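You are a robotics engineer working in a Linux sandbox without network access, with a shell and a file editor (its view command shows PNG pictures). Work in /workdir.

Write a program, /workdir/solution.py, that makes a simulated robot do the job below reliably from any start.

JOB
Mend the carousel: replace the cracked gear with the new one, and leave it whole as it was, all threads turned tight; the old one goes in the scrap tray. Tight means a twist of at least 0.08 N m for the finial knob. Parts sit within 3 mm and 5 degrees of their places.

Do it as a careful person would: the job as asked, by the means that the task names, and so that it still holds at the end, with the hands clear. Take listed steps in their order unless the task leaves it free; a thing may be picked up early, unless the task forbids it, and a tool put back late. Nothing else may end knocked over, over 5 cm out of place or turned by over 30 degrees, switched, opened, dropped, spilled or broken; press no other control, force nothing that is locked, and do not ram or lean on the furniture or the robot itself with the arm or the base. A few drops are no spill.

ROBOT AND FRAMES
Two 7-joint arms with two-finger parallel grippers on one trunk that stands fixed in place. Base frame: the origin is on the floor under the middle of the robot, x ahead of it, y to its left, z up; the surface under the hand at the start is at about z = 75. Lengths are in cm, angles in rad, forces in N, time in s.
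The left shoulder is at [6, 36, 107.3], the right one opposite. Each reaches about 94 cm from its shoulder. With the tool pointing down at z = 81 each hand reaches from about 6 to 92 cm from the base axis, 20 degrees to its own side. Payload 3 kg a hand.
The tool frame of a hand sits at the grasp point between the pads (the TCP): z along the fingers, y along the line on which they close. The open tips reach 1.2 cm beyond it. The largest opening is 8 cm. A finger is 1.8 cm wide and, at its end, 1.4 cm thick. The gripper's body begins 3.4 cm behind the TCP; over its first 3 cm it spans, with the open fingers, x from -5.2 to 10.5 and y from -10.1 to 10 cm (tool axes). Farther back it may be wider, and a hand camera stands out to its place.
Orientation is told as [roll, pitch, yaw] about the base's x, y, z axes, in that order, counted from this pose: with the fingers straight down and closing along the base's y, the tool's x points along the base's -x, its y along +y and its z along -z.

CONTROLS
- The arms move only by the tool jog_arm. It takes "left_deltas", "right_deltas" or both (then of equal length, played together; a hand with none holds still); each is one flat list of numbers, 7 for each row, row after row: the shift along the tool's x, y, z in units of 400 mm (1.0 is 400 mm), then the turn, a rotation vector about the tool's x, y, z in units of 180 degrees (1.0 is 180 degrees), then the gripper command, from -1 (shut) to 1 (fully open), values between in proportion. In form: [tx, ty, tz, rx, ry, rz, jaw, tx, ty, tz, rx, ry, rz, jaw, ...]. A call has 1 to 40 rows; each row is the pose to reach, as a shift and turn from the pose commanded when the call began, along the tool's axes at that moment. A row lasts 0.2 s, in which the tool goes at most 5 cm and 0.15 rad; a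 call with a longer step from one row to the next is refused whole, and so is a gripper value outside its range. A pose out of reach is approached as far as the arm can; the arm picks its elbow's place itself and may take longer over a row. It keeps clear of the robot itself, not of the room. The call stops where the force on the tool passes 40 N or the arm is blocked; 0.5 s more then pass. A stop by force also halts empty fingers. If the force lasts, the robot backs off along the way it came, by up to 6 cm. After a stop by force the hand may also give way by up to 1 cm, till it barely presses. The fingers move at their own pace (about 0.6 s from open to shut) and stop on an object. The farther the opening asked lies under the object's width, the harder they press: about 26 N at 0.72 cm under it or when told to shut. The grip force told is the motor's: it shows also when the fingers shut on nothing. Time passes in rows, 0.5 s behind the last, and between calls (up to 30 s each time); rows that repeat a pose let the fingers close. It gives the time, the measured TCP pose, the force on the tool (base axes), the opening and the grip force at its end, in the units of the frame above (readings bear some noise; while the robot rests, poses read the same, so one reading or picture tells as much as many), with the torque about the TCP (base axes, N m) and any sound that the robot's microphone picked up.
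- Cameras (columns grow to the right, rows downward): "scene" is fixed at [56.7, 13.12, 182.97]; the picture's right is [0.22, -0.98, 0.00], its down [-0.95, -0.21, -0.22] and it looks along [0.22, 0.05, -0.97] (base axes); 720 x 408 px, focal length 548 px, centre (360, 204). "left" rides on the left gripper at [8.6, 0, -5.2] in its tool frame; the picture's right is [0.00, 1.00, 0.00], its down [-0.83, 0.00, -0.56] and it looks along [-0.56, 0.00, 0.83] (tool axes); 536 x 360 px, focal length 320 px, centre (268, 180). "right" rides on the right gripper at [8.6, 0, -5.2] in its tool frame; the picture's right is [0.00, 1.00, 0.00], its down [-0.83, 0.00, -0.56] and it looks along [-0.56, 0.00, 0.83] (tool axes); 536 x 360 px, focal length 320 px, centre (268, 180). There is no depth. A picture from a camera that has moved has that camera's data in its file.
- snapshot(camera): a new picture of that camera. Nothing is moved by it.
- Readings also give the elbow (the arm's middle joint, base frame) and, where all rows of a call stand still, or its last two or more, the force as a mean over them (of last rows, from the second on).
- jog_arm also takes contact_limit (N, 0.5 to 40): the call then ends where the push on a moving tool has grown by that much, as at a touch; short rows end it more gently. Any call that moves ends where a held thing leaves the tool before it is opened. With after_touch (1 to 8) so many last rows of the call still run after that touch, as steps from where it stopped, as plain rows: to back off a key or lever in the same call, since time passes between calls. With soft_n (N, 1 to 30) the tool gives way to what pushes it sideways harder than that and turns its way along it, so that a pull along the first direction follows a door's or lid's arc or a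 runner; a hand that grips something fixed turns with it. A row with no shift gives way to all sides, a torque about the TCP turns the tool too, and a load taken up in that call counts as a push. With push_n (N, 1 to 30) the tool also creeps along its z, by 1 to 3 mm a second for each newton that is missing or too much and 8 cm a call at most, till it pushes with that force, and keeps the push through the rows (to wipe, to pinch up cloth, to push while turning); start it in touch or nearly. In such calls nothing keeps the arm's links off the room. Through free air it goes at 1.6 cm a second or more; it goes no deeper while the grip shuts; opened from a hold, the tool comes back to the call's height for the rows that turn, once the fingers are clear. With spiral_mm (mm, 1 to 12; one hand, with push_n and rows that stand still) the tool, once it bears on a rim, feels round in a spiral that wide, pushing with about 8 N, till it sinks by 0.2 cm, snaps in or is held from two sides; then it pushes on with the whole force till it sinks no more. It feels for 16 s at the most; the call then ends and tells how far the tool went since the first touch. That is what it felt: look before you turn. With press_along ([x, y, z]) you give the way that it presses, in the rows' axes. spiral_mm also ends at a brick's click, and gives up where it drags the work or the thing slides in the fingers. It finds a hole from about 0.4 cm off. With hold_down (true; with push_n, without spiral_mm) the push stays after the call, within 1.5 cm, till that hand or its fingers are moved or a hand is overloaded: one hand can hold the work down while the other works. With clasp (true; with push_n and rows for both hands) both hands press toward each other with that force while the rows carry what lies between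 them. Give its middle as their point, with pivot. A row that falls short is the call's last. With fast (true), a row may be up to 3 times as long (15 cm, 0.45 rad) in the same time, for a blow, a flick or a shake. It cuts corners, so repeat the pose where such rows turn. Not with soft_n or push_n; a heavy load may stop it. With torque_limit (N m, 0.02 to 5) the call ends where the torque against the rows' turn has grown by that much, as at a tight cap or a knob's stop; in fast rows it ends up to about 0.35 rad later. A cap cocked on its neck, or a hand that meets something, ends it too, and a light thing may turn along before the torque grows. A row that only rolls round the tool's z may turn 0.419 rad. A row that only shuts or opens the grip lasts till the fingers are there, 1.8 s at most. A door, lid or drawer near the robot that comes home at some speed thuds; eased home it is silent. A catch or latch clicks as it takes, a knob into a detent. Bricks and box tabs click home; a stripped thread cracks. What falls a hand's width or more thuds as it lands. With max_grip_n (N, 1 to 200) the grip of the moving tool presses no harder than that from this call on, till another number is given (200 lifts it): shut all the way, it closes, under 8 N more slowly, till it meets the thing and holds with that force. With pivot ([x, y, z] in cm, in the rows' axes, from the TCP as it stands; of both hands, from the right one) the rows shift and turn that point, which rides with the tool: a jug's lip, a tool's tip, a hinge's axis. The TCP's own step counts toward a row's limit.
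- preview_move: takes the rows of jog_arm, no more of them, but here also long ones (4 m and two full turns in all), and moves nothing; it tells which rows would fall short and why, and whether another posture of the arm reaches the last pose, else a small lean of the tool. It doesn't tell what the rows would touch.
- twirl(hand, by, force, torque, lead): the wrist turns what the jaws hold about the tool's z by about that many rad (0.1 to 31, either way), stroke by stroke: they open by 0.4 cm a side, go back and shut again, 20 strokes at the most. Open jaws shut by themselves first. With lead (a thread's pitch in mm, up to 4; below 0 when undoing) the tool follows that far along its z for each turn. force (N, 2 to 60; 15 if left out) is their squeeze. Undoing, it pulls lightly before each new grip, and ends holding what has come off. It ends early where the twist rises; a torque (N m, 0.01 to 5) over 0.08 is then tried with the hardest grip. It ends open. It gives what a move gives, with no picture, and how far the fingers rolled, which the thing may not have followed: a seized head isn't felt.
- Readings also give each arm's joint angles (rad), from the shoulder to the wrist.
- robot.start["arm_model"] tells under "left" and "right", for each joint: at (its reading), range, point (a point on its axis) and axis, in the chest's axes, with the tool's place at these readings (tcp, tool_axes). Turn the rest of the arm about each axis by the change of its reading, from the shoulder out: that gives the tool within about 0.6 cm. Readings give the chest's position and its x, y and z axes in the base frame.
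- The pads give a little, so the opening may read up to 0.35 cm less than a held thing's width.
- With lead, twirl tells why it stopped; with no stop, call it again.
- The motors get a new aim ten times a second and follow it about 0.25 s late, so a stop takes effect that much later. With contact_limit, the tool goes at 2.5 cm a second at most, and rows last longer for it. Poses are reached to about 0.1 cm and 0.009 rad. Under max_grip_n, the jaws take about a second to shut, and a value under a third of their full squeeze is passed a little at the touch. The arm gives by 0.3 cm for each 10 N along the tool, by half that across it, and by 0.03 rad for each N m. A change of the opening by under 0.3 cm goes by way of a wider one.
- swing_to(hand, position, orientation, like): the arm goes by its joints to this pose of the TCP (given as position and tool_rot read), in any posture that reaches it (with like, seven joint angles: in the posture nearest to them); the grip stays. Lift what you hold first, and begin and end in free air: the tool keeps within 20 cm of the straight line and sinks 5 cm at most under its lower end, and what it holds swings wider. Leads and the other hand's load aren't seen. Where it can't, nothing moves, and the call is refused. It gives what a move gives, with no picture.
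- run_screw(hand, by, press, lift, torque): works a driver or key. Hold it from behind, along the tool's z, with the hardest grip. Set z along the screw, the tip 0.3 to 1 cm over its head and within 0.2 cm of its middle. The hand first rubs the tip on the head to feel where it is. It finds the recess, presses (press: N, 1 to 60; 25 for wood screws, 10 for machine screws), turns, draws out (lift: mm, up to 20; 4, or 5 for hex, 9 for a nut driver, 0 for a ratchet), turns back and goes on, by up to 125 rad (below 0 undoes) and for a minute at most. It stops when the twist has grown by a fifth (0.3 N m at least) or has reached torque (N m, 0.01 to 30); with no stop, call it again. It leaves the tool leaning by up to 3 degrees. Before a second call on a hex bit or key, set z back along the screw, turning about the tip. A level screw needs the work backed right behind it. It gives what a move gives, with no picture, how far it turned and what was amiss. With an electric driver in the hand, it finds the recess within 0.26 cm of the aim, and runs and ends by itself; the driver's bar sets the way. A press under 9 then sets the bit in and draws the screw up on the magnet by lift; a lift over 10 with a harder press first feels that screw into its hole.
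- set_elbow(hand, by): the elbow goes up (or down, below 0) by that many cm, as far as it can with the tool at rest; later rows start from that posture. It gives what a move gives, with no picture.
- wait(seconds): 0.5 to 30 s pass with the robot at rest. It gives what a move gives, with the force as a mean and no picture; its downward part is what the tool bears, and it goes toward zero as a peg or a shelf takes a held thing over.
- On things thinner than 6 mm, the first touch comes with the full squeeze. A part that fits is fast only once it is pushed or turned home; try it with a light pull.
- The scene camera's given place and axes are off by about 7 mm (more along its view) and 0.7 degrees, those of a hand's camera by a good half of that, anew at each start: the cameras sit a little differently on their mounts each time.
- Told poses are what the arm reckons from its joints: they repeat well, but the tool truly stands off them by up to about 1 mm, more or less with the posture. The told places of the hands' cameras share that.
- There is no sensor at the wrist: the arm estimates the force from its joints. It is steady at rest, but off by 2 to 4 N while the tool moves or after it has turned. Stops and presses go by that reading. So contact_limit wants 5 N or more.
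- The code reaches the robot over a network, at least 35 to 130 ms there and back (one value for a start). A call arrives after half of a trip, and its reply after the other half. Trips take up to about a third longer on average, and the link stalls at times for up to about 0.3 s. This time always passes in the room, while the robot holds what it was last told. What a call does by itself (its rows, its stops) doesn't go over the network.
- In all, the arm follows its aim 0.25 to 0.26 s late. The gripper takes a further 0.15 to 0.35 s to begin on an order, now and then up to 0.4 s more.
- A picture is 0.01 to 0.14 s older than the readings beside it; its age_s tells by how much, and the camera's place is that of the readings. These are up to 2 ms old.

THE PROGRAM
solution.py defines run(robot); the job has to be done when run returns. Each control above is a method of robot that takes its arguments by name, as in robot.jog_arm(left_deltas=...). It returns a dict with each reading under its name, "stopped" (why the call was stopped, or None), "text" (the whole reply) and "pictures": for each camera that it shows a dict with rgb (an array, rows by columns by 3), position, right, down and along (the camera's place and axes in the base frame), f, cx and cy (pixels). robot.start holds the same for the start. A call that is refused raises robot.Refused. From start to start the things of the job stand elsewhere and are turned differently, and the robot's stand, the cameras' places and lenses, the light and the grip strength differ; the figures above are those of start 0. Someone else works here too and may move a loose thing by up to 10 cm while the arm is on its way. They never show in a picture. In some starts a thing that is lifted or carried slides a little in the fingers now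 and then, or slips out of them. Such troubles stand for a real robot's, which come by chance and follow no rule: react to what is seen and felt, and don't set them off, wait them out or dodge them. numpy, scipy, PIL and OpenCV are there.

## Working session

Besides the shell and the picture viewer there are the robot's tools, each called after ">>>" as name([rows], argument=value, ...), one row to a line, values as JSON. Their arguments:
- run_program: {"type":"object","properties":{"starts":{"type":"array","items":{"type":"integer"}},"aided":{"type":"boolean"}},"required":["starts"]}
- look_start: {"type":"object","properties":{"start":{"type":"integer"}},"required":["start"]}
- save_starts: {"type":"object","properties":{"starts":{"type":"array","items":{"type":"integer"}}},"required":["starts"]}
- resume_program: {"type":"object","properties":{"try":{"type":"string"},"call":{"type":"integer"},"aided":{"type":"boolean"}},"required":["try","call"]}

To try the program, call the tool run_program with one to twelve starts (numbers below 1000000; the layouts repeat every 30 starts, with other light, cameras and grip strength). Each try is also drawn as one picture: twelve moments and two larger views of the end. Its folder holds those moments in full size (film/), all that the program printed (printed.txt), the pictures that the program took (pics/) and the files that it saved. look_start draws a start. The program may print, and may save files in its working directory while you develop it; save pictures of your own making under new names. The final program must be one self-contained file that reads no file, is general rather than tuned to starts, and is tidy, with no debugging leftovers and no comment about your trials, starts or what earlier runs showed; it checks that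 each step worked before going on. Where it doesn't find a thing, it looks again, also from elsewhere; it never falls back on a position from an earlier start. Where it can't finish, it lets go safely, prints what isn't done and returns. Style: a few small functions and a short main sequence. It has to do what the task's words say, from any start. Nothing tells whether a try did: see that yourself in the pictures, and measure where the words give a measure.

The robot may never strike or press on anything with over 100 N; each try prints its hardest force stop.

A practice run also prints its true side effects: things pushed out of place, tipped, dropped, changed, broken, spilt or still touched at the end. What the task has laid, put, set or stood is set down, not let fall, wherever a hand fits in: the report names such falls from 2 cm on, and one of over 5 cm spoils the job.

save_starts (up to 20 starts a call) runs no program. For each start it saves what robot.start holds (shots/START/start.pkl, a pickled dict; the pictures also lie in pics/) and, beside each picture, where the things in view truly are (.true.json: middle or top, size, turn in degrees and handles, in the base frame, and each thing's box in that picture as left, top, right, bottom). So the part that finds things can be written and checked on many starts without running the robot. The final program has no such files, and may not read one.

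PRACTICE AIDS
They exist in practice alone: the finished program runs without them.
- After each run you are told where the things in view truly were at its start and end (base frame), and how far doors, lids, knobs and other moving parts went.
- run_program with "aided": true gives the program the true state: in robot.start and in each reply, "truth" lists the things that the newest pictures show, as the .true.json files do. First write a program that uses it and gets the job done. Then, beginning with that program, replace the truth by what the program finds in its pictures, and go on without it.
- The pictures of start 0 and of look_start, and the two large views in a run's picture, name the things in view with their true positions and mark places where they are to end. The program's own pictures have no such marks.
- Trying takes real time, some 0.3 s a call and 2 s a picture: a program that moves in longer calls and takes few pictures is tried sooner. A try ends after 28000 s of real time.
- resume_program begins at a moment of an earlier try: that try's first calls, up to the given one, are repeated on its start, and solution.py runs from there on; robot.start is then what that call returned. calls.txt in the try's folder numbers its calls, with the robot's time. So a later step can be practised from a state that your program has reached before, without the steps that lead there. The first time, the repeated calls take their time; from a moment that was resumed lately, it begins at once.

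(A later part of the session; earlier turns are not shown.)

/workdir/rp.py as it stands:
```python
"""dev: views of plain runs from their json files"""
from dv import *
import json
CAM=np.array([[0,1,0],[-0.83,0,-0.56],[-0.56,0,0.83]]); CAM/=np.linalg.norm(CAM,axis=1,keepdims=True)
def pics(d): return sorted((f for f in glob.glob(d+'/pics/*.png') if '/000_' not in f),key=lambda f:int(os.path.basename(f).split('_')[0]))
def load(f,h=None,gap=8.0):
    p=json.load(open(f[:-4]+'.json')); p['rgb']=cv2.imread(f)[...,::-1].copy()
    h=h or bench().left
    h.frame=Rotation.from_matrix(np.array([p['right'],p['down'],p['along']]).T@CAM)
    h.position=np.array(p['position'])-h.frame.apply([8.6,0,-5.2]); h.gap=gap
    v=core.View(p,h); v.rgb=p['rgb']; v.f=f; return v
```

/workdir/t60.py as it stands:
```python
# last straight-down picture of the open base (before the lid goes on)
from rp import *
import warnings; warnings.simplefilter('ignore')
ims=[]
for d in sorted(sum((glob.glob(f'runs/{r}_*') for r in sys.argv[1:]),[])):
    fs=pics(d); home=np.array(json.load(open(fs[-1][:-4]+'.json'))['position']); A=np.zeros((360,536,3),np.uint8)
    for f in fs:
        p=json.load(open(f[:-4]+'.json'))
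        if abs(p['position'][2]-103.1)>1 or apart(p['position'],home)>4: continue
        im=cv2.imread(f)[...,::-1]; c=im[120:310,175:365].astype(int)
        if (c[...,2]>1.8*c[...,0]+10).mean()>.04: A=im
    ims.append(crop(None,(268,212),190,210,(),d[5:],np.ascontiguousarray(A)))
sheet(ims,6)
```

```bash
cd /workdir && sed -n 521,1090p solution.py
```

```text
        self.new_gear = Part("new gear", LIGHT, np.vstack([ring(1.57, 0.6), ring(0.22, 1.8, hole=True)]),
                             [(1.7, 0.7), (0.8, 1.8)], 1.0, 2.05, 1.23, STEEP, PIN_TOP)
        self.old_gear = replace(self.new_gear, name="cracked gear", shade=BEIGE)
        self.drive = Part("green gear", GREEN, np.vstack([ring(1.96, 0.6), ring(0.32, 2.55, hole=True)]),
                          [(2.0, 0.7), (0.9, 2.6)], 2.15, 2.65, 1.7)
        self.lid = Part("lid", YELLOW, ring(5.8, 1.0, 0.2), [(5.8, 1.0), (1.4, 2.0)], 2.6, 2.47, 2.72, FLAT, 3.9)
        self.platform = Part("platform", LIGHT, ring(6.0, 0.4, 0.4), [(6.0, 2.4), (1.2, 6.1)], 4.7, 4.4, 2.35)
        self.canopy = Part("canopy", RED, stripes(), [(6.2, 2.0), (3.6, 2.9), (1.2, 4.2)], 9.4, 4.3, 2.3, FLAT, 12.8)
        self.finial = Part("finial", YELLOW, ring(1.17, 1.3, 1.3), [(1.2, 2.1)], 13.7, 1.35, 2.33, 0.0)
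        self.tray = Part("tray", RED, ring(7.5, 3.0), [(7.5, 3.0)])
        self.stack = [self.base, self.old_gear, self.drive, self.lid, self.platform, self.canopy, self.finial]
        self.things = self.stack + [self.new_gear, self.tray]
        for part in self.things:
            part.position = (TABLE + part.seat * (part in self.stack)) * UP

    @property
    def idle(self):
        """The hand that is not at work."""
        return self.right if self.hand is self.left else self.left

    @property
    def top(self):
        """The part by which the carousel is seen from above."""
        return [part for part in self.stack if part.radius > 5][-1]

    def seat(self, part):
        """Where a part belongs in the carousel."""
        return self.base.position + part.seat * UP + (part.lean == STEEP) * PIN_OFFSET * ahead(self.base.yaw)

    # ---- finding things

    def shift(self, part, position):
        """Note a part's new position; what stands on the same axle has moved with it."""
        step = np.r_[position[:2] - part.position[:2], 0]
        for other in self.stack if part in self.stack and part.lean != STEEP else [part]:
            other.position = other.position + step

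    def likeness(self, part, view, known):
        """How much each cell of the table looks like a part, leaving out the other known things."""
        others = [other for other in known if apart(other.position, view.origin) < 40
                  and apart(other.position, part.position) > max(other.radius, part.radius)]
        bare = [view.from_above(view.light[..., channel], self.table)[self.to_edge > 0] for channel in range(3)]
        return spot(part, view, np.nanmedian(bare, 1), others) * self.on_table

    def sightings(self, part, view, near, known, cost):
        """Places in a view that look like a part, the best first when each cm from near has a cost."""
        score = self.likeness(part, view, known) - 1e-3 * apart(GRID, near)
        peaks = (score > 0.45) & (score == ndimage.maximum_filter(score, 13))
        return GRID[peaks][np.argsort(cost * apart(GRID[peaks], near) - score[peaks])]

    def circle(self, part):
        """Slanting views of a part from four sides, as far as there is room."""
        hand, above = self.hand, np.array([part.position[0], min(part.position[1], self.shelf - 12), LOOK_Z])
        attitudes = [(0, hand.heading(above, turn)) for turn in np.radians([0, 270, 180, 90])]
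        return [hand.view_from(above, attitude) for attitude in attitudes
                if self.clearance(hand, above, attitude, part) > 0] or [hand.view()]

    def examine(self, part):
        """Find out how a fallen part lies; tells whether it is there."""
        views, seat = self.circle(part), self.seat(part)
        floor = seat[2] if apart(part.position, seat) < 1 else self.table
        trial = replace(part, position=np.r_[part.position[:2], floor])
        share, position, axis = posture(replace(trial, yaw=stripe_yaw(trial, views[0])), views)
        if share < 0.6:
            return False
        seated = apart(position, seat) < 0.6 and axis[2] > 0.9
        part.position, part.axis, part.fallen = position, axis, not seated and position[2] != floor
        if seated:
            part.position = seat if part is self.finial else position
            self.stack.append(part)
        return True

    def measure(self, part, view):
        """Refine a part's position by its outline in a close view; tells whether it is there."""
        if part is self.canopy:
            part.yaw = stripe_yaw(part, view)
        pose, _, share = fit(part, [view])
        if share < 0.45:
            return False
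        self.shift(part, pose)
        if part is self.canopy is self.top:
            self.base.turned += np.nan_to_num(wrap(pose[3] - self.stripes, np.pi / 3))
            self.stripes = pose[3]
        return True

    def centre(self, view):
        """Take the open carousel's position from the bright top of its axle, and its turn from the pin."""
        axle = Part("axle", LIGHT, ring(0.215, AXLE_TOP), [], position=self.base.position)
        self.shift(self.base, fit(axle, [view], (0.2, 0.2, 0))[0])
        if self.top is self.base:
            self.base.yaw = pin_yaw(self.base, view)

    def confirm(self, part, place, known):
        """Look straight down on a place; tells whether the part is there."""
        last, view = part.position, self.hand.look(place)
        unmoved = apart(place, last) < 1 and fit(part, [view])[2] > 0.9
        for found in [last] if unmoved else self.sightings(part, view, place, known, cost=1)[:1]:
            self.shift(part, found)
            if apart(found, place) > 3:
                break
            if self.examine(part) if part.fallen else part is self.tray or self.measure(part, view):
                if part is self.top and self.finial not in self.stack:
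                    self.centre(view)
                return True
        self.shift(part, last)
        return False

    def locate(self, part):
        """Look for a part where it was, then all over the table; for a fallen one also on other things."""
        if self.confirm(part, part.position, self.things):
            return
        small = [thing for thing in self.things if thing.radius < 5 and thing not in self.stack]
        for known in [self.things, small] if part.fallen else [self.things]:
            for station in [part.position] + [s for s in STATIONS if self.hand is self.left or s[1] < 20]:
                places = self.sightings(part, self.hand.look(station, SURVEY_Z), part.position, known, cost=0.02)
                if any(self.confirm(part, place, known) for place in places[:3]):
                    return
        raise (Trouble if part.fallen else Mishap)(f"the {part.name} cannot be found")

    def fit_camera(self, doubt):
        """Fit the camera's mount and the carousel's position to views from all sides; returns its top's height."""
        views = [self.hand.look(self.base.position, height) for height in (104, LOOK_Z)] + self.circle(self.top)
        pose, change, _ = fit(self.top, views, [doubt] * 3, mount=(0.3, 0.005))
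        self.hand.mount += change
        self.shift(self.top, pose)
        return pose[2]

    def calibrate(self):
        """Fit the first camera, and note the table's height and the carousel's place."""
        self.table = self.fit_camera(doubt=1) - self.canopy.seat
        for part in self.things:
            part.position = part.position + (self.table - TABLE) * UP
        self.home = self.base.position

    def map_table(self, views):
        """Note for each cell how far it is from the edge of the bare table, and from tall things."""
        cells = np.fmax.reduce([table_map(view, self.table) for view in views])
        widths = (cells == 1).sum(1)
        cells[:np.argmax(widths > 0.6 * widths.max())] = 0  # the front edge is straight
        strange = (cells != 1) & (apart(GRID, self.base.position) > 9) & (apart(GRID, self.tray.position) > 10.5)
        self.on_table = ~ndimage.binary_opening(strange, np.ones((13, 13)), border_value=1)
        clutter = ~self.on_table & (cells == 0) & (CELL * (cells == 1).cumsum(0) > 10)
        self.to_clutter = CELL * ndimage.distance_transform_edt(~ndimage.binary_opening(clutter, iterations=3))
        self.to_edge = CELL * ndimage.distance_transform_edt(cells == 1)
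        self.shelf = GRID[self.to_edge > 3][:, 1].max() + 4

    def survey(self):
        self.right.rest()
        self.left.unfold()
        views = [self.hand.look(station, SURVEY_Z) for station in STATIONS]
        for part in self.canopy, self.tray, self.new_gear:
            score = sum(self.likeness(part, view, self.things).clip(0) ** 2 for view in views)
            self.shift(part, GRID.reshape(-1, 2)[score.argmax()])
            self.locate(part)
            if part is self.canopy:
                self.calibrate()
            elif part is self.tray:
                self.map_table(views)

    # ---- planning

    def clearance(self, hand, position, attitude, part):
        """How far the gripper at a pose stays from everything but the part."""
        points, sizes = hand.body(position, attitude)
        feet = points[sizes == 0, :2] - np.outer(points[sizes == 0, 2] - self.table, [0.4, 0])  # the leaflet leans back
        gaps = [ndimage.map_coordinates(self.to_clutter, (feet - GRID[0, 0]).T / CELL, order=1, cval=9).min(),
                self.shelf - (points[:, 1] + sizes).max()]
        for other in self.things:
            for radius, height in other.solids:
                if other is not part and apart(position, other.position) > radius + 1:
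                    beside, above = apart(points, other.position) - radius, points[:, 2] - other.position[2] - height
                    to_balls = np.hypot(beside.clip(0), above.clip(0)) - sizes
                    gaps.append(np.where(sizes, to_balls, np.maximum(beside, 3 * above)).min())
        return min(gaps)

    def attitude(self, hand, lean, part, position, margins=(1.5, 0.8, 0.1)):
        """The best attitude in which a hand can hold the part at a position, or None."""
        options = hand.attitudes(position, lean)
        if apart(position, self.seat(part)) < 1:
            if part.lean == STEEP:  # the axle must pass between finger and camera
                x, y, _ = position - self.base.position
                turns = hand.turn(position, np.arctan2(y, x) + np.radians([135, 225]))
                options = [(lean, hand.heading(position, turn)) for turn in sorted(turns, key=lambda t: abs(t - 1.1))
                           if -0.4 < turn < 5.1]
            elif part is self.load and part.lean == FLAT:  # turn it back as it was
                options.sort(key=lambda option: abs(option[1] - self.taken[1] + part.turned))
                margins = margins[-2:]
        elif part is not self.load and part.lean == FLAT and part.heading is not None:
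            options.sort(key=lambda option: abs(option[1] - part.heading))
            margins = margins[-2:]
        for margin in margins:
            for attitude in options:
                point = part.grasp_point(position, attitude)
                if hand.slack(point, attitude) > margin and self.clearance(hand, point, attitude, part) > margin:
                    return attitude
        return None

    def free_place(self, part, holds):
        """A bare place where the part can be reached in each of the holds (hand, lean)."""
        handy = (50, 50) if part is self.finial else (70, self.base.position[1] + 12)
        if any(hand is self.right for hand, _ in holds):
            handy = 72, 0
        stretch = np.minimum(apart(GRID, self.left.shoulder), apart(GRID, self.right.shoulder))
        for reach, edge, margin in (78, 7.5, 1.5), (78, 6.6, 0.6), (82, 6.6, 0.6), (90, max(part.radius, 4), 0.6):
            room = (self.to_edge > edge) & (stretch < reach)
            for other in self.things:
                if other is not part:
                    spacing = margin * (2.7 if other in (self.base, self.new_gear) else 1.4)
                    room &= apart(GRID, other.position) > part.radius + other.radius + spacing
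            places = np.c_[GRID[room], np.full(room.sum(), self.table)]
            for place in places[np.argsort((places[:, :2] - handy) ** 2 @ [3, 1])][::3]:
                if all(self.attitude(*hold, part, place, [margin]) for hold in holds):
                    return place
        raise Trouble(f"there is no room for the {part.name}")

    def holds_for(self, part, target):
        """The hold in which a part can be taken where it lies, and the one that brings it to the target.

        In a close call the working hand keeps the job, since the other hand's camera may judge otherwise.
        """
        hands = [self.hand, self.idle] if target is self.tray else [self.left, self.right]
        if target is self.tray and not self.attitude(self.hand, part.lean, part, target.position, [0.8]):
            hands.reverse()
        holds = [(hand, lean) for hand in hands
                 for lean in ([part.lean] if part in self.stack else [part.lean, 0.0, FLAT])]
        for margin in 0.3, 0.1:
            for hand, lean in holds:
                if self.attitude(hand, lean, part, part.position, [0.1 if hand is self.hand else margin]):
                    return (hand, lean), holds[0]
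        raise Trouble(f"no hand reaches the {part.name}")

    def use(self, hand):
        """Let the other hand go out of the way."""
        if hand is not self.hand:
            self.hand.rest()
            self.hand = hand
            hand.unfold()

    # ---- handling

    def grasp(self, part, lean, landmark):
        """Grasp a part that has just been located, after a last look from close by."""
        hand, expected = self.hand, part.position
        attitude = self.attitude(hand, lean, part, expected)
        point = part.grasp_point(expected, attitude)
        hand.opening = part.width + 1.5
        hand.travel(np.r_[point[:2], LOOK_Z], attitude)
        hand.move(point + 3.3 * UP, step=2.5)
        if not self.measure(landmark, hand.view()) or apart(part.position, expected) > 0.6:
            raise Mishap(f"the {part.name} has moved")
        hand.close_on(part.grasp_point(part.position, attitude), part.width)
        self.note_load(part, hand)

    def note_load(self, part, hand):
        self.load, self.taken = part, hand.wanted
        self.offset = hand.frame.inv().apply(part.position - hand.position) * [1, 0, 1]

    def righting(self, part, point, leans):
        """The attitude in which to take a fallen part, and the lean within a range that then makes it upright.

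        The finial is round enough to be taken any way; the lean is None if it must first be moved as it lies.
        """
        hand, options = self.hand, []
        for turn in np.radians(np.arange(-25, 300, 10)):
            heading = hand.heading(point, turn)
            along, across, up = Rotation.from_rotvec(-heading * UP).apply(part.axis)
            for lean in BACKWARD, *np.linspace(0, FLAT, 4):
                attitude, upright = (lean, heading), wrap(lean + np.arctan2(along, up))
                slack, rights = hand.slack(point, attitude), abs(across) < 0.2 and leans[0] < upright < leans[1]
                if slack > 1 and (rights or part is self.finial and lean >= 0):
                    room = min(1, slack / 5, self.clearance(hand, point, attitude, part))
                    cost = abs(across) + 0.1 * abs(upright - 0.5) if rights else 0.7
                    options.append((cost - 0.3 * room + 0.05 * abs(turn - 1), attitude, upright if rights else None))
        if not options:
            raise Trouble(f"the hand does not reach the fallen {part.name}")
        return min(options)[1:]

    def stand_up(self, part):
        """Take a part that lies askew, turn it upright and park it. One that is overturned is taken by its rim."""
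        hand, overturned = self.hand, part.axis[2] < -0.1
        hold, width = (0.4, 2 * part.outline[0, 0] - 0.1) if overturned else (part.hold, part.width)
        point = part.position + hold * part.axis
        point[2] = max(point[2], self.table + FINGERTIP + 0.1)
        attitude, upright = self.righting(part, point, (-2.5, -1.85) if overturned else (-0.1, FLAT + 0.45))
        hand.opening = width + 1.5
        hand.travel(np.r_[point[:2], LOOK_Z], attitude)
        hand.close_on(point, width)
        self.note_load(part, hand)
        if upright is None or overturned:
            underside, self.offset = self.offset, hand.frame.inv().apply(-FINGERTIP * UP)
            if upright:
                self.pass_over(upright, underside)
        else:
            self.taken = min(upright, FLAT), attitude[1]
        self.park((hand, part.lean))
        self.use(hand)

    def pass_over(self, lean, underside):
        """Hold the load up at a lean, and let the other hand take it from above."""
        giver, taker, part = self.hand, self.idle, self.load
        sideways = giver.heading(MEETING, np.pi / 2)
        giver.level(CARRY_Z, step=1.5)
        giver.travel(MEETING, (FLAT, sideways))
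        with ExitStack() as afterwards:
            afterwards.callback(giver.travel, MEETING, (FLAT, sideways))
            giver.travel(MEETING, (lean, sideways))
            part.position = giver.position + giver.frame.apply(underside)
            taker.opening, above = part.width + 1.5, part.position + 12 * UP
            taker.unfold()
            afterwards.callback(taker.rest)
            afterwards.callback(taker.level, above[2], step=1.5)
            taker.level(above[2])
            taker.travel(above, (0, giver.heading(MEETING)))
            taker.close_on(part.position + part.hold * UP, part.width)
            self.note_load(part, taker)
            giver.jaws(giver.gap + 1.5)
        self.use(taker)

    def carry(self, place):
        """Bring the load over a place; returns where the TCP must go to put it there."""
        hand, part = self.hand, self.load
        attitude = self.attitude(hand, self.taken[0], part, place)
        if attitude is None:
            raise Trouble(f"the place for the {part.name} cannot be reached")
        if part in self.stack:
            if part is self.finial:
                self.unscrew()
            self.stack.remove(part)
        hand.level(max(LOOK_Z, self.table + AXLE_TOP + part.hold + 2), step=1.5)
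        goal = place - tool_frame(*attitude).apply(self.offset)
        hand.travel(np.r_[goal[:2], CARRY_Z], attitude, step=3)
        return goal

    def release(self, place):
        part, self.load = self.load, None
        self.hand.jaws(self.hand.gap + 1.2)
        part.position, part.heading = place, self.hand.attitude[1]
        part.turned += self.hand.attitude[1] - self.taken[1]

    def set_down(self, place):
        """Let go of the load at a place, provided that it is felt to stand there."""
        if -0.3 < self.hand.touch(self.carry(place)) < 1.0:
            self.release(place)

    def park(self, *holds):
        """Set the load down on the bare table, where it can also be taken in any hold that is named."""
        while self.load:
            place = self.free_place(self.load, [(self.hand, self.taken[0]), *holds])
            self.set_down(place)
            if self.load:
                self.to_edge[apart(GRID, place) < self.load.radius + 3] = 0

    def put_on(self):
        """Lower the load over its axle or pin, let go and press it home."""
        hand, part = self.hand, self.load
        goal = self.carry(self.seat(part))
        entry = goal + (part.entry - part.seat) * UP
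        hand.move(entry + 1.6 * UP, step=0.45, contact_limit=8)
        hand.settle(entry + 1.0 * UP)
        if hand.press(entry - 0.7 * UP) and hand.position[2] > entry[2] - 0.35:
            down = hand.frame.inv().apply(-UP).tolist()
            hand.jog([np.zeros(6)] * 4, push_n=4, spiral_mm=3, press_along=down)
        goal[:2] = hand.aim[0][:2]
        if not -0.3 < hand.touch(goal) < part.entry - part.seat - 0.5:
            raise Mishap(f"the {part.name} does not go on")
        self.release(self.seat(part))
        self.stack.append(part)
        self.stripes = np.nan
        self.press_home(part, goal)

    def press_home(self, part, goal):
        """Press on a part's hub with the fingertips, and check its height."""
        hand = self.hand
        lift = part.solids[-1][1] + FINGERTIP - part.hold
        hand.level(hand.position[2] + lift + 0.5)
        hand.jaws(part.width - 0.8)
        if abs(hand.touch(goal + lift * UP)) > 0.25:
            raise Mishap(f"the {part.name} does not go home")

    def lose(self, part, place):
        """Note that a part lies somewhere near a place, any way up."""
        self.stack = [other for other in self.stack if other is not part]
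        self.load, part.fallen, part.position = None, True, np.r_[place[:2], self.table]

    def let_go(self):
        """Park the load, unless it was lost."""
        if self.hand.opening == 0:
            self.park()
        elif self.load:
            self.hand.jaws(self.load.width + 1.5)
            self.lose(self.load, self.hand.position)

    def recover(self, part):
        """Find a fallen part, and stand it up if need be."""
        if apart(part.position, self.seat(part)) > 1 or not self.examine(part):
            self.locate(part)
        if part.fallen:
            self.stand_up(part)

    def take(self, part, target):
        """Find a target and a part, and take the part; tells whether it can go to the target as it is held."""
        landmark = self.canopy if part is self.finial and part in self.stack else part
        if target:
            self.locate(self.top if target is self.base else target)
        self.locate(landmark)
        (hand, lean), needed = self.holds_for(part, target)
        if hand is self.hand:
            self.grasp(part, lean, landmark)
            if (hand, lean) == needed:
                return True
            self.park(needed)
            hand = needed[0]
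        self.use(hand)
        return False

    def handle(self, part, action, target=None):
        """Take a part and do an action with it; begin anew after a mishap."""
        mishaps = 0
        for _ in range(TRIES):
            try:
                self.let_go()
                if not self.hand.mount.any():
                    self.fit_camera(doubt=0.15)
                if part.fallen:
                    self.recover(part)
                elif self.take(part, target):
                    return action()
            except Mishap as mishap:
                print(f"Trying again: {mishap}.")
                mishaps += 1
                if mishaps > 1 and not self.load:
                    self.lose(part, part.position)
        raise Trouble(f"the {part.name} could not be handled")

    # ---- the finial

    def stroke(self, angle, hard=False):
        """Turn the finial clockwise, bearing on it so that the carousel stays put."""
        hand, finial, advance = self.hand, self.finial, PITCH * angle / (2 * np.pi)
        hand.jaws(0, 200 if hard else 12)
        try:
            hand.roll(0, 0.6 if hard else 0.3)
            hand.roll(angle, advance)
        finally:
            hand.jaws(finial.width + 1.1)
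        finial.position = finial.position - advance * UP
        hand.roll(-angle, hand.aim[0][2] - finial.position[2] - finial.hold)

    def unscrew(self):
        """Turn the finial until it can be lifted without the carousel, and keep hold of it."""
        hand, finial, canopy = self.hand, self.finial, self.canopy
        hand.jaws(finial.width + 1.1)
        for strokes in THREAD + 1, 2, THREAD:
            hand.face(-0.3)
            self.stroke(-0.5, hard=True)
            for _ in range(strokes):
                self.stroke(-STROKE)
            hand.jaws(0)
            hand.roll(0, -1.3)
            if fit(canopy, [hand.view()], (1, 1, 1))[0][2] < canopy.position[2] + 0.4:
                return
            hand.roll(0, 1.3)
            hand.jaws(finial.width + 1.1)
        raise Trouble("the finial does not come off")

    def screw(self):
        """Set the finial on the axle and run it down its thread."""
        hand, finial = self.hand, self.finial
        self.carry(self.seat(finial))
        hand.face(STROKE - 0.3)
        hand.level(LOOK_Z)
        if not self.measure(self.canopy, hand.view()):
            raise Mishap("the carousel has moved")
        tip = self.base.position + AXLE_TOP * UP
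        entry = tip - hand.frame.apply(self.offset)
        hand.settle(entry + UP)
        if not -0.3 < hand.touch(entry) < 1.0:
            raise Mishap("the finial does not meet the axle")
        finial.position = tip
        for _ in range(THREAD - 1):
            self.stroke(STROKE)
        if not any(hand.twirl(8, torque=0.05) for _ in range(3)):
            raise Mishap("the finial does not run down its thread")
        self.release(self.seat(finial))
        self.stack.append(finial)

    def tighten(self):
        """Nip the finial until the carousel, though pressed on the table, turns along, or the twist is felt."""
        hand = self.hand
        hand.face(0.8)
        self.measure(self.canopy, hand.view())
        start = self.base.turned
        for _ in range(5):
            self.stroke(0.25, hard=True)
            if self.measure(self.canopy, hand.view()) and start - self.base.turned > 0.05:
                return
        if not hand.twirl(1, torque=0.1):
            raise Trouble("the finial does not get tight")

    # ---- the steps

    def move_carousel(self, place, turn=0.0):
        """Lift the whole carousel just off the table by its hub, and set it down close by."""
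        def lift_over():
            hand = self.hand
            goal = hand.position + place - self.base.position
            hand.level(goal[2] + 1, step=0.2)
            hand.move(goal + UP, (FLAT, self.taken[1] + turn), step=0.1)
            hand.touch(goal)
            self.release(self.canopy.position)
            self.shift(self.base, place)

        self.handle(self.canopy, lift_over)

    def take_apart(self):
        closer = self.left.within_reach(self.finial.position, (0, 0), 2) - self.finial.position
        if closer.any():
            self.move_carousel(self.base.position + closer)
        for part in self.finial, self.canopy, self.platform, self.lid, self.drive:
            self.handle(part, self.park)

    def scrap(self):
        self.set_down(self.tray.position + TRAY_FLOOR * UP)
        if self.load:
            raise Mishap("the floor of the tray is not felt")
        self.locate(self.tray)
        self.locate(self.old_gear)
        if apart(self.old_gear.position, self.tray.position) > 4:
            raise Mishap("the cracked gear is not in the tray")

    def remove_gear(self):
        self.locate(self.base)
        self.old_gear.position = self.seat(self.old_gear)
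        self.handle(self.old_gear, self.scrap, self.tray)
        self.use(self.left)

    def rebuild(self):
        for part in self.new_gear, self.drive, self.lid, self.platform, self.canopy:
            self.handle(part, self.put_on, self.base)
        self.handle(self.finial, self.screw, self.base)

    def put_back(self):
        """Stand the carousel as it was found."""
        if apart(self.home, self.base.position) > 0.2 or abs(self.base.turned) > 0.05:
            self.move_carousel(self.home, -self.base.turned)
        self.locate(self.canopy)


def run(robot):
    bench = Bench(robot)
    steps = {"finding the things": bench.survey,
             "taking the carousel apart": bench.take_apart,
             "scrapping the cracked gear": bench.remove_gear,
             "rebuilding the carousel with the new gear": bench.rebuild,
             "tightening the finial": bench.tighten,
             "standing the carousel as it was": bench.put_back}
    try:
        for name in list(steps):
            steps[name]()
            del steps[name]
        print("The carousel is mended.")
    except (Trouble, robot.Refused) as trouble:
        print(f"Stopped because {trouble}. Not done: {', '.join(steps)}.")
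    for step in bench.let_go, bench.hand.rest:
        with suppress(Trouble, robot.Refused):
            step()
```

>>> run_program(starts=[240,241,242,243,244,245,246,247,248,249,250,251])

```text
start 240: the program ran to its end; ended at 849 s after 438 calls; force stops 0; side effects: none; picture: runs/054_start240/film.png
truly, at the start (base frame, cm): carousel base middle [75.5, 21.3, 82.2], turned -57.0 degrees; base lid middle [75.5, 21.3, 78.6], turned -57.0 degrees; car platform middle [75.5, 21.3, 82.8], turned -57.0 degrees; striped canopy middle [75.5, 21.3, 86.5], turned -57.0 degrees; new gear middle [70.8, 35.1, 75.9], turned -169.0 degrees; finial knob middle [75.5, 21.3, 89.8], turned -57.0 degrees; scrap tray top [81.7, -6.0, 75.4], turned -65.0 degrees; scrap tray middle [81.7, -6.0, 76.5], turned -65.0 degrees
truly, at the end (base frame, cm): carousel base middle [75.5, 21.2, 82.2], turned -57.0 degrees; base lid middle [75.5, 21.2, 78.6], turned -57.0 degrees; car platform middle [75.5, 21.2, 82.8], turned -57.0 degrees; striped canopy middle [75.6, 21.2, 86.5], turned -57.0 degrees; finial knob middle [75.5, 21.2, 89.8], turned -137.0 degrees; cracked gear middle [81.9, -6.1, 76.3], turned -103.0 degrees; scrap tray top [81.7, -6.0, 75.4], turned -65.0 degrees
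The carousel is mended.

start 241: the program ran to its end; ended at 878 s after 446 calls; force stops 0; side effects: none; picture: runs/054_start241/film.png
truly, at the start (base frame, cm): carousel base middle [84.8, 22.1, 82.2], turned -122.0 degrees; base lid middle [84.8, 22.1, 78.6], turned -122.0 degrees; car platform middle [84.8, 22.1, 82.8], turned -122.0 degrees; striped canopy middle [84.8, 22.1, 86.5], turned -122.0 degrees; new gear middle [71.6, 44.0, 75.9], turned -139.0 degrees; finial knob middle [84.8, 22.1, 89.8], turned -122.0 degrees; scrap tray top [80.1, -1.4, 75.4], turned -72.0 degrees; scrap tray middle [80.1, -1.4, 76.5], turned -72.0 degrees
truly, at the end (base frame, cm): carousel base middle [84.6, 22.0, 82.2], turned -124.0 degrees; base lid middle [84.6, 22.0, 78.6], turned -123.0 degrees; car platform middle [84.6, 22.0, 82.8], turned -123.0 degrees; striped canopy middle [84.6, 22.0, 86.5], turned -123.0 degrees; finial knob middle [84.6, 22.0, 89.8], turned 165.0 degrees; cracked gear middle [80.2, -1.5, 76.3], turned -162.0 degrees; scrap tray top [80.1, -1.4, 75.4], turned -72.0 degrees
The carousel is mended.

start 242: the program ran to its end; ended at 864 s after 447 calls; force stops 0; side effects: none; picture: runs/054_start242/film.png
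truly, at the start (base frame, cm): carousel base middle [69.0, 5.4, 82.2], turned -135.0 degrees; base lid middle [69.0, 5.4, 78.6], turned -135.0 degrees; car platform middle [69.0, 5.4, 82.8], turned -135.0 degrees; striped canopy middle [69.0, 5.4, 86.5], turned -135.0 degrees; new gear middle [81.1, 4.2, 75.9], turned -137.0 degrees; finial knob middle [69.0, 5.4, 89.8], turned -135.0 degrees; scrap tray top [73.8, -14.6, 75.4], turned -82.0 degrees; scrap tray middle [73.8, -14.6, 76.5], turned -82.0 degrees
truly, at the end (base frame, cm): carousel base middle [68.8, 5.4, 82.2], turned -134.0 degrees; base lid middle [68.9, 5.3, 78.6], turned -131.0 degrees; car platform middle [68.8, 5.3, 82.8], turned -135.0 degrees; striped canopy middle [68.8, 5.3, 86.5], turned -135.0 degrees; finial knob middle [68.8, 5.4, 89.8], turned 148.0 degrees; cracked gear middle [73.6, -14.5, 76.3], turned -171.0 degrees; scrap tray top [73.8, -14.6, 75.4], turned -82.0 degrees
The carousel is mended.

start 243: the program ran to its end; ended at 875 s after 455 calls; force stops 0; side effects: none; picture: runs/054_start243/film.png
truly, at the start (base frame, cm): carousel base middle [78.9, 9.5, 82.2], turned -71.0 degrees; base lid middle [78.9, 9.5, 78.6], turned -71.0 degrees; car platform middle [78.9, 9.5, 82.8], turned -71.0 degrees; striped canopy middle [78.9, 9.5, 86.5], turned -71.0 degrees; new gear middle [84.3, 31.1, 75.9], turned -112.0 degrees; finial knob middle [78.9, 9.5, 89.8], turned -71.0 degrees; scrap tray top [85.7, -20.1, 75.4], turned -55.0 degrees
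truly, at the end (base frame, cm): carousel base middle [79.0, 9.4, 82.2], turned -71.0 degrees; base lid middle [78.9, 9.4, 78.6], turned -72.0 degrees; car platform middle [79.1, 9.4, 82.8], turned -71.0 degrees; striped canopy middle [79.0, 9.5, 86.5], turned -72.0 degrees; finial knob middle [79.0, 9.4, 89.8], turned -143.0 degrees; cracked gear middle [86.1, -20.1, 76.3], turned -124.0 degrees; scrap tray top [85.7, -20.1, 75.4], turned -55.0 degrees
The carousel is mended.

start 244: the program ran to its end; ended at 842 s after 441 calls; force stops 0; side effects: none; picture: runs/054_start244/film.png
truly, at the start (base frame, cm): carousel base middle [83.5, 19.8, 82.2], turned -138.0 degrees; base lid middle [83.5, 19.8, 78.6], turned -138.0 degrees; car platform middle [83.5, 19.8, 82.8], turned -138.0 degrees; striped canopy middle [83.5, 19.8, 86.5], turned -138.0 degrees; new gear middle [85.2, 37.2, 75.9], turned -119.0 degrees; finial knob middle [83.5, 19.8, 89.8], turned -138.0 degrees; scrap tray top [70.4, -6.0, 75.4], turned -118.0 degrees; scrap tray middle [70.4, -6.0, 76.5], turned -118.0 degrees
truly, at the end (base frame, cm): carousel base middle [83.4, 19.9, 82.2], turned -139.0 degrees; base lid middle [83.5, 19.9, 78.6], turned -140.0 degrees; car platform middle [83.4, 19.8, 82.8], turned -139.0 degrees; striped canopy middle [83.4, 19.9, 86.5], turned -139.0 degrees; finial knob middle [83.4, 19.9, 89.8], turned 62.0 degrees; cracked gear middle [70.5, -6.0, 76.3], turned -168.0 degrees; scrap tray top [70.4, -6.0, 75.4], turned -118.0 degrees
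The carousel is mended.

start 245: the program ran to its end; ended at 832 s after 422 calls; force stops 0; side effects: none; picture: runs/054_start245/film.png
truly, at the start (base frame, cm): carousel base middle [78.7, 18.8, 82.2], turned -96.0 degrees; base lid middle [78.7, 18.8, 78.6], turned -96.0 degrees; car platform middle [78.7, 18.8, 82.8], turned -96.0 degrees; striped canopy middle [78.7, 18.8, 86.5], turned -96.0 degrees; new gear middle [73.1, 31.7, 75.9], turned 76.0 degrees; finial knob middle [78.7, 18.8, 89.8], turned -96.0 degrees; scrap tray top [84.5, -1.7, 75.4], turned -73.0 degrees
truly, at the end (base frame, cm): carousel base middle [78.8, 18.7, 82.2], turned -98.0 degrees; base lid middle [78.7, 18.7, 78.6], turned -97.0 degrees; car platform middle [78.8, 18.7, 82.8], turned -96.0 degrees; striped canopy middle [78.8, 18.7, 86.5], turned -96.0 degrees; finial knob middle [78.8, 18.7, 89.8], turned -171.0 degrees; cracked gear middle [84.4, -1.4, 76.3], turned 171.0 degrees; scrap tray top [84.5, -1.7, 75.4], turned -73.0 degrees
The carousel is mended.

start 246: the program ran to its end; ended at 857 s after 446 calls; force stops 0; side effects: none; picture: runs/054_start246/film.png
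truly, at the start (base frame, cm): carousel base middle [80.0, 13.8, 82.2], turned -66.0 degrees; base lid middle [80.0, 13.8, 78.6], turned -66.0 degrees; car platform middle [80.0, 13.8, 82.8], turned -66.0 degrees; striped canopy middle [80.0, 13.8, 86.5], turned -66.0 degrees; new gear middle [69.3, 30.0, 75.9], turned 167.0 degrees; finial knob middle [80.0, 13.8, 89.8], turned -66.0 degrees; scrap tray top [75.1, -12.2, 75.4], turned -115.0 degrees; scrap tray middle [75.1, -12.2, 76.5], turned -115.0 degrees
truly, at the end (base frame, cm): carousel base middle [80.1, 13.7, 82.2], turned -69.0 degrees; base lid middle [80.1, 13.7, 78.6], turned -69.0 degrees; car platform middle [80.1, 13.7, 82.8], turned -67.0 degrees; striped canopy middle [80.2, 13.7, 86.5], turned -67.0 degrees; finial knob middle [80.1, 13.7, 89.8], turned -142.0 degrees; cracked gear middle [74.9, -12.0, 76.3], turned -79.0 degrees; scrap tray top [75.1, -12.2, 75.4], turned -115.0 degrees
The carousel is mended.

start 247: the program ran to its end; ended at 938 s after 473 calls; force stops 0; side effects: none; picture: runs/054_start247/film.png
truly, at the start (base frame, cm): carousel base middle [74.7, 20.0, 82.2], turned -97.0 degrees; base lid middle [74.7, 20.0, 78.6], turned -97.0 degrees; car platform middle [74.7, 20.0, 82.8], turned -97.0 degrees; striped canopy middle [74.7, 20.0, 86.5], turned -97.0 degrees; new gear middle [72.7, -1.1, 75.9], turned -72.0 degrees; finial knob middle [74.7, 20.0, 89.8], turned -97.0 degrees; scrap tray top [83.0, 2.0, 75.4], turned 177.0 degrees; scrap tray middle [83.0, 2.0, 76.5], turned 177.0 degrees
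truly, at the end (base frame, cm): carousel base middle [74.6, 20.0, 82.2], turned -92.0 degrees; base lid middle [74.7, 19.9, 78.6], turned -87.0 degrees; car platform middle [74.7, 20.0, 82.8], turned -96.0 degrees; striped canopy middle [74.7, 20.0, 86.5], turned -98.0 degrees; finial knob middle [74.6, 20.0, 89.8], turned 140.0 degrees; cracked gear middle [83.0, 1.9, 76.3], turned -157.0 degrees; scrap tray top [83.0, 2.0, 75.4], turned 177.0 degrees
Trying again: the fingers are empty.
The carousel is mended.

start 248: the program ran to its end; ended at 898 s after 473 calls; force stops 0; side effects: none; picture: runs/054_start248/film.png
truly, at the start (base frame, cm): carousel base middle [75.4, 0.6, 82.2], turned -152.0 degrees; base lid middle [75.4, 0.6, 78.6], turned -152.0 degrees; car platform middle [75.4, 0.6, 82.8], turned -152.0 degrees; striped canopy middle [75.4, 0.6, 86.5], turned -152.0 degrees; new gear middle [77.0, 14.1, 75.9], turned 146.0 degrees; finial knob middle [75.4, 0.6, 89.8], turned -152.0 degrees; scrap tray top [74.8, -21.4, 75.4], turned -115.0 degrees; scrap tray middle [74.8, -21.4, 76.5], turned -115.0 degrees
truly, at the end (base frame, cm): carousel base middle [75.4, 0.7, 82.2], turned -155.0 degrees; base lid middle [75.4, 0.7, 78.6], turned -154.0 degrees; car platform middle [75.4, 0.7, 82.8], turned -153.0 degrees; striped canopy middle [75.4, 0.7, 86.5], turned -151.0 degrees; finial knob middle [75.4, 0.7, 89.8], turned 123.0 degrees; cracked gear middle [74.9, -21.5, 76.3], turned -123.0 degrees; scrap tray top [74.8, -21.4, 75.4], turned -115.0 degrees
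The carousel is mended.

start 249: the program ran to its end; ended at 1023 s after 530 calls; force stops 0; side effects: none; picture: runs/054_start249/film.png
truly, at the start (base frame, cm): carousel base middle [68.8, 16.8, 82.2], turned -126.0 degrees; base lid middle [68.8, 16.8, 78.6], turned -126.0 degrees; car platform middle [68.8, 16.8, 82.8], turned -126.0 degrees; striped canopy middle [68.8, 16.8, 86.5], turned -126.0 degrees; new gear middle [74.4, -2.1, 75.9], turned 7.0 degrees; finial knob middle [68.8, 16.8, 89.8], turned -126.0 degrees; scrap tray top [79.3, -14.8, 75.4], turned -115.0 degrees; scrap tray middle [79.3, -14.8, 76.5], turned -115.0 degrees
truly, at the end (base frame, cm): carousel base middle [68.7, 16.6, 82.2], turned -128.0 degrees; base lid middle [68.8, 16.7, 78.6], turned -128.0 degrees; car platform middle [68.8, 16.7, 82.8], turned -125.0 degrees; striped canopy middle [68.8, 16.7, 86.5], turned -125.0 degrees; finial knob middle [68.7, 16.6, 89.8], turned 109.0 degrees; cracked gear middle [79.2, -15.0, 76.3], turned -113.0 degrees; scrap tray top [79.3, -14.8, 75.4], turned -115.0 degrees
Trying again: the lid has moved.
The carousel is mended.

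start 250: the program ran to its end; ended at 846 s after 437 calls; force stops 0; side effects: none; picture: runs/054_start250/film.png
truly, at the start (base frame, cm): carousel base middle [77.0, 12.3, 82.2], turned -82.0 degrees; base lid middle [77.0, 12.3, 78.6], turned -82.0 degrees; car platform middle [77.0, 12.3, 82.8], turned -82.0 degrees; striped canopy middle [77.0, 12.3, 86.5], turned -82.0 degrees; new gear middle [76.2, 27.8, 75.9], turned 39.0 degrees; finial knob middle [77.0, 12.3, 89.8], turned -82.0 degrees; scrap tray top [75.5, -13.0, 75.4], turned -118.0 degrees; scrap tray middle [75.5, -13.0, 76.5], turned -118.0 degrees
truly, at the end (base frame, cm): carousel base middle [77.0, 12.2, 82.2], turned -82.0 degrees; base lid middle [77.0, 12.3, 78.6], turned -81.0 degrees; car platform middle [77.0, 12.3, 82.8], turned -82.0 degrees; striped canopy middle [77.0, 12.3, 86.5], turned -79.0 degrees; finial knob middle [77.0, 12.2, 89.8], turned -158.0 degrees; cracked gear middle [75.4, -13.1, 76.3], turned -94.0 degrees; scrap tray top [75.5, -13.0, 75.4], turned -118.0 degrees
The carousel is mended.

start 251: the program ran to its end; ended at 860 s after 430 calls; force stops 0; side effects: none; picture: runs/054_start251/film.png
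truly, at the start (base frame, cm): carousel base middle [71.6, 21.9, 82.2], turned -59.0 degrees; base lid middle [71.6, 21.9, 78.6], turned -59.0 degrees; car platform middle [71.6, 21.9, 82.8], turned -59.0 degrees; striped canopy middle [71.6, 21.9, 86.5], turned -59.0 degrees; new gear middle [67.9, 35.4, 75.9], turned 22.0 degrees; finial knob middle [71.6, 21.9, 89.8], turned -59.0 degrees; scrap tray top [73.2, -0.9, 75.4], turned -103.0 degrees; scrap tray middle [73.2, -0.9, 76.5], turned -103.0 degrees
truly, at the end (base frame, cm): carousel base middle [71.6, 22.0, 82.2], turned -60.0 degrees; base lid middle [71.6, 22.0, 78.6], turned -60.0 degrees; car platform middle [71.6, 21.9, 82.8], turned -60.0 degrees; striped canopy middle [71.6, 21.9, 86.5], turned -59.0 degrees; finial knob middle [71.6, 22.0, 89.8], turned -126.0 degrees; cracked gear middle [73.3, -1.0, 76.3], turned -74.0 degrees; scrap tray top [73.2, -0.9, 75.4], turned -103.0 degrees
The carousel is mended.
```

```bash
cd /workdir && python t60.py 054 && cat dev.py && ls runs/054_start247 && grep -n "twirl" runs/054_start24{0,4,7,9}/calls.txt runs/053_start185/calls.txt | cut -c1-260
```

```text
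# ================= development wrapper =================
import pickle as _pk, sys as _sys, time as _time, traceback as _tb
np.set_printoptions(suppress=True, precision=2, linewidth=200)
_NAMES={'axle':'carousel base','base':'carousel base','cracked gear':'cracked gear','new gear':'new gear','green gear':'green gear','lid':'base lid','platform':'car platform','canopy':'striped canopy','finial':'finial knob','tray':'scrap tray'}
class _Dev:
    truth={}; n=0; t=0; bench=None; seen={}
def _who():
    f=_sys._getframe(2); out=[]; part=None
    while f and f.f_code.co_name not in ('run',):
        if f.f_code.co_name not in ('jog','<listcomp>','<genexpr>','call'): out.append(f.f_code.co_name)
        if part is None and isinstance(f.f_locals.get('part'),Part): part=f.f_locals['part']
        f=f.f_back
    return '<'.join(out[:4]),part or (_Dev.bench and _Dev.bench.finial)
def _true(part):
    for k,t in _Dev.truth.items():
        if k==_NAMES[part.name] or (part.name=='green gear' and 'gear' in k and k not in ('new gear','cracked gear')): return t
def _ts(part):
    t=part and _true(part)
    return f"{part.name} true {t['centre'][:2]} foot {t['foot_top_z'][0]} y{t['yaw']:.0f} t{t['tilt']}" if t else ''
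class _Robot:
    def __init__(s,r): s.r=r; s.start=r.start; s.Refused=r.Refused
    def __getattr__(s,name):
        def call(**kw):
            who,part=_who(); _Dev.n+=1
            try: o=getattr(s.r,name)(**kw)
            except s.r.Refused as e: print(f'#{_Dev.n} REFUSED',who,e); raise
            if name=='snapshot':
                _Dev.truth={t['name']:t for t in o.get('truth',[]) if 'centre' in t}
                b=_Dev.bench; h=b.hand; pic=dict(o['pictures'][kw['camera']]); del pic['rgb']
                _pk.dump(dict(pic=pic,truth=_Dev.truth,who=who,part=part and part.name,side=kw['camera'],mount=h.mount.copy(),table=b.table,pos=h.position,quat=h.frame.as_quat(),gap=h.gap,
                    things={p.name:(None if p.position is None else p.position.copy(),p.yaw) for p in b.things},stack=[p.name for p in b.stack]),open(f'v{_Dev.n:03d}.pkl','wb'))
                print(f'#{_Dev.n} snap {who} {_ts(part)} | {_ts(b.base)}')
            elif 'time' in o and name!='wait':
                side=kw.get('hand') or ('left' if 'left_deltas' in kw else 'right')
                extra=[x[:200] for x in o['text'].split('\n') if not x.startswith(('left_','right_','left joints','right joints','chest','time','stops so','stopped'))]
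                print(f"#{_Dev.n} t{o['time']} {side[0]} {who} p{np.array(o[side+'_position'])} F{np.array(o[side+'_ft_force'])} T{o[side+'_ft_torque'][2]} gap {o[side+'_finger_gap']} g{o[side+'_grasp_force']} q{np.array(o[side+'_joint angles']).round(1)}",'STOP '+o['stopped'].split(';')[0][:150] if o['stopped'] else '',extra or '')
            return o
        return call
_fit=fit
def fit(part,views,*a,**k):
    r=_fit(part,views,*a,**k); t=_true(part)
    if _sys._getframe(1).f_code.co_name=='posture': return r
    print('   fit',part.name,r[0][:3],'d',r[0][:3]-part.position,'ang',np.degrees(r[0][3:6]).round(1),'share %.2f'%r[2],*(['err',r[0][:2]-t['centre'][:2]] if t else []),*(['mount',r[1][:3],np.degrees(r[1][3:])] if r[1].any() else []))
    return r
_init=Bench.__init__
def _init2(s,*a): _init(s,*a); _Dev.bench=s
Bench.__init__=_init2
_run=run
def run(robot):
    try: _run(_Robot(robot))
    except Exception: print(_tb.format_exc())
    print(' '*2500)
_touch=Hand.touch
def _touch2(s,p):
    r=_touch(s,p); print('   TOUCH',_sys._getframe(1).f_code.co_name,round(r,2)); return r
Hand.touch=_touch2
_sight=Bench.sightings
def _sight2(s,part,view,near,known,cost):
    r=_sight(s,part,view,near,known,cost); print('   sight',part.name,r[:4].tolist(),'max %.2f'%s.likeness(part,view,known).max()); return r
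Bench.sightings=_sight2
_posture=posture
def posture(part,views):
    r=_posture(part,views); t=_true(part)
    print('POSTURE',part.name,'share %.2f'%r[0],r[1],'tilt %.0f way %.0f'%(np.degrees(np.arccos(np.clip(r[2][2],-1,1))),np.degrees(np.arctan2(r[2][1],r[2][0]))),'true',t and (t['centre'],t['tilt']))
    return r
calls.txt
film
film.png
pics
printed.txt
solution.py
runs/054_start240/calls.txt:379:379 757.3 s twirl
runs/054_start240/calls.txt:419:419 819.5 s twirl
runs/054_start244/calls.txt:397:397 782.5 s twirl
runs/054_start247/calls.txt:436:436 887.8 s twirl
runs/054_start249/calls.txt:471:471 934.6 s twirl
runs/054_start249/calls.txt:511:511 995.0 s twirl
runs/053_start185/calls.txt:629:629 1270.3 s twirl
```

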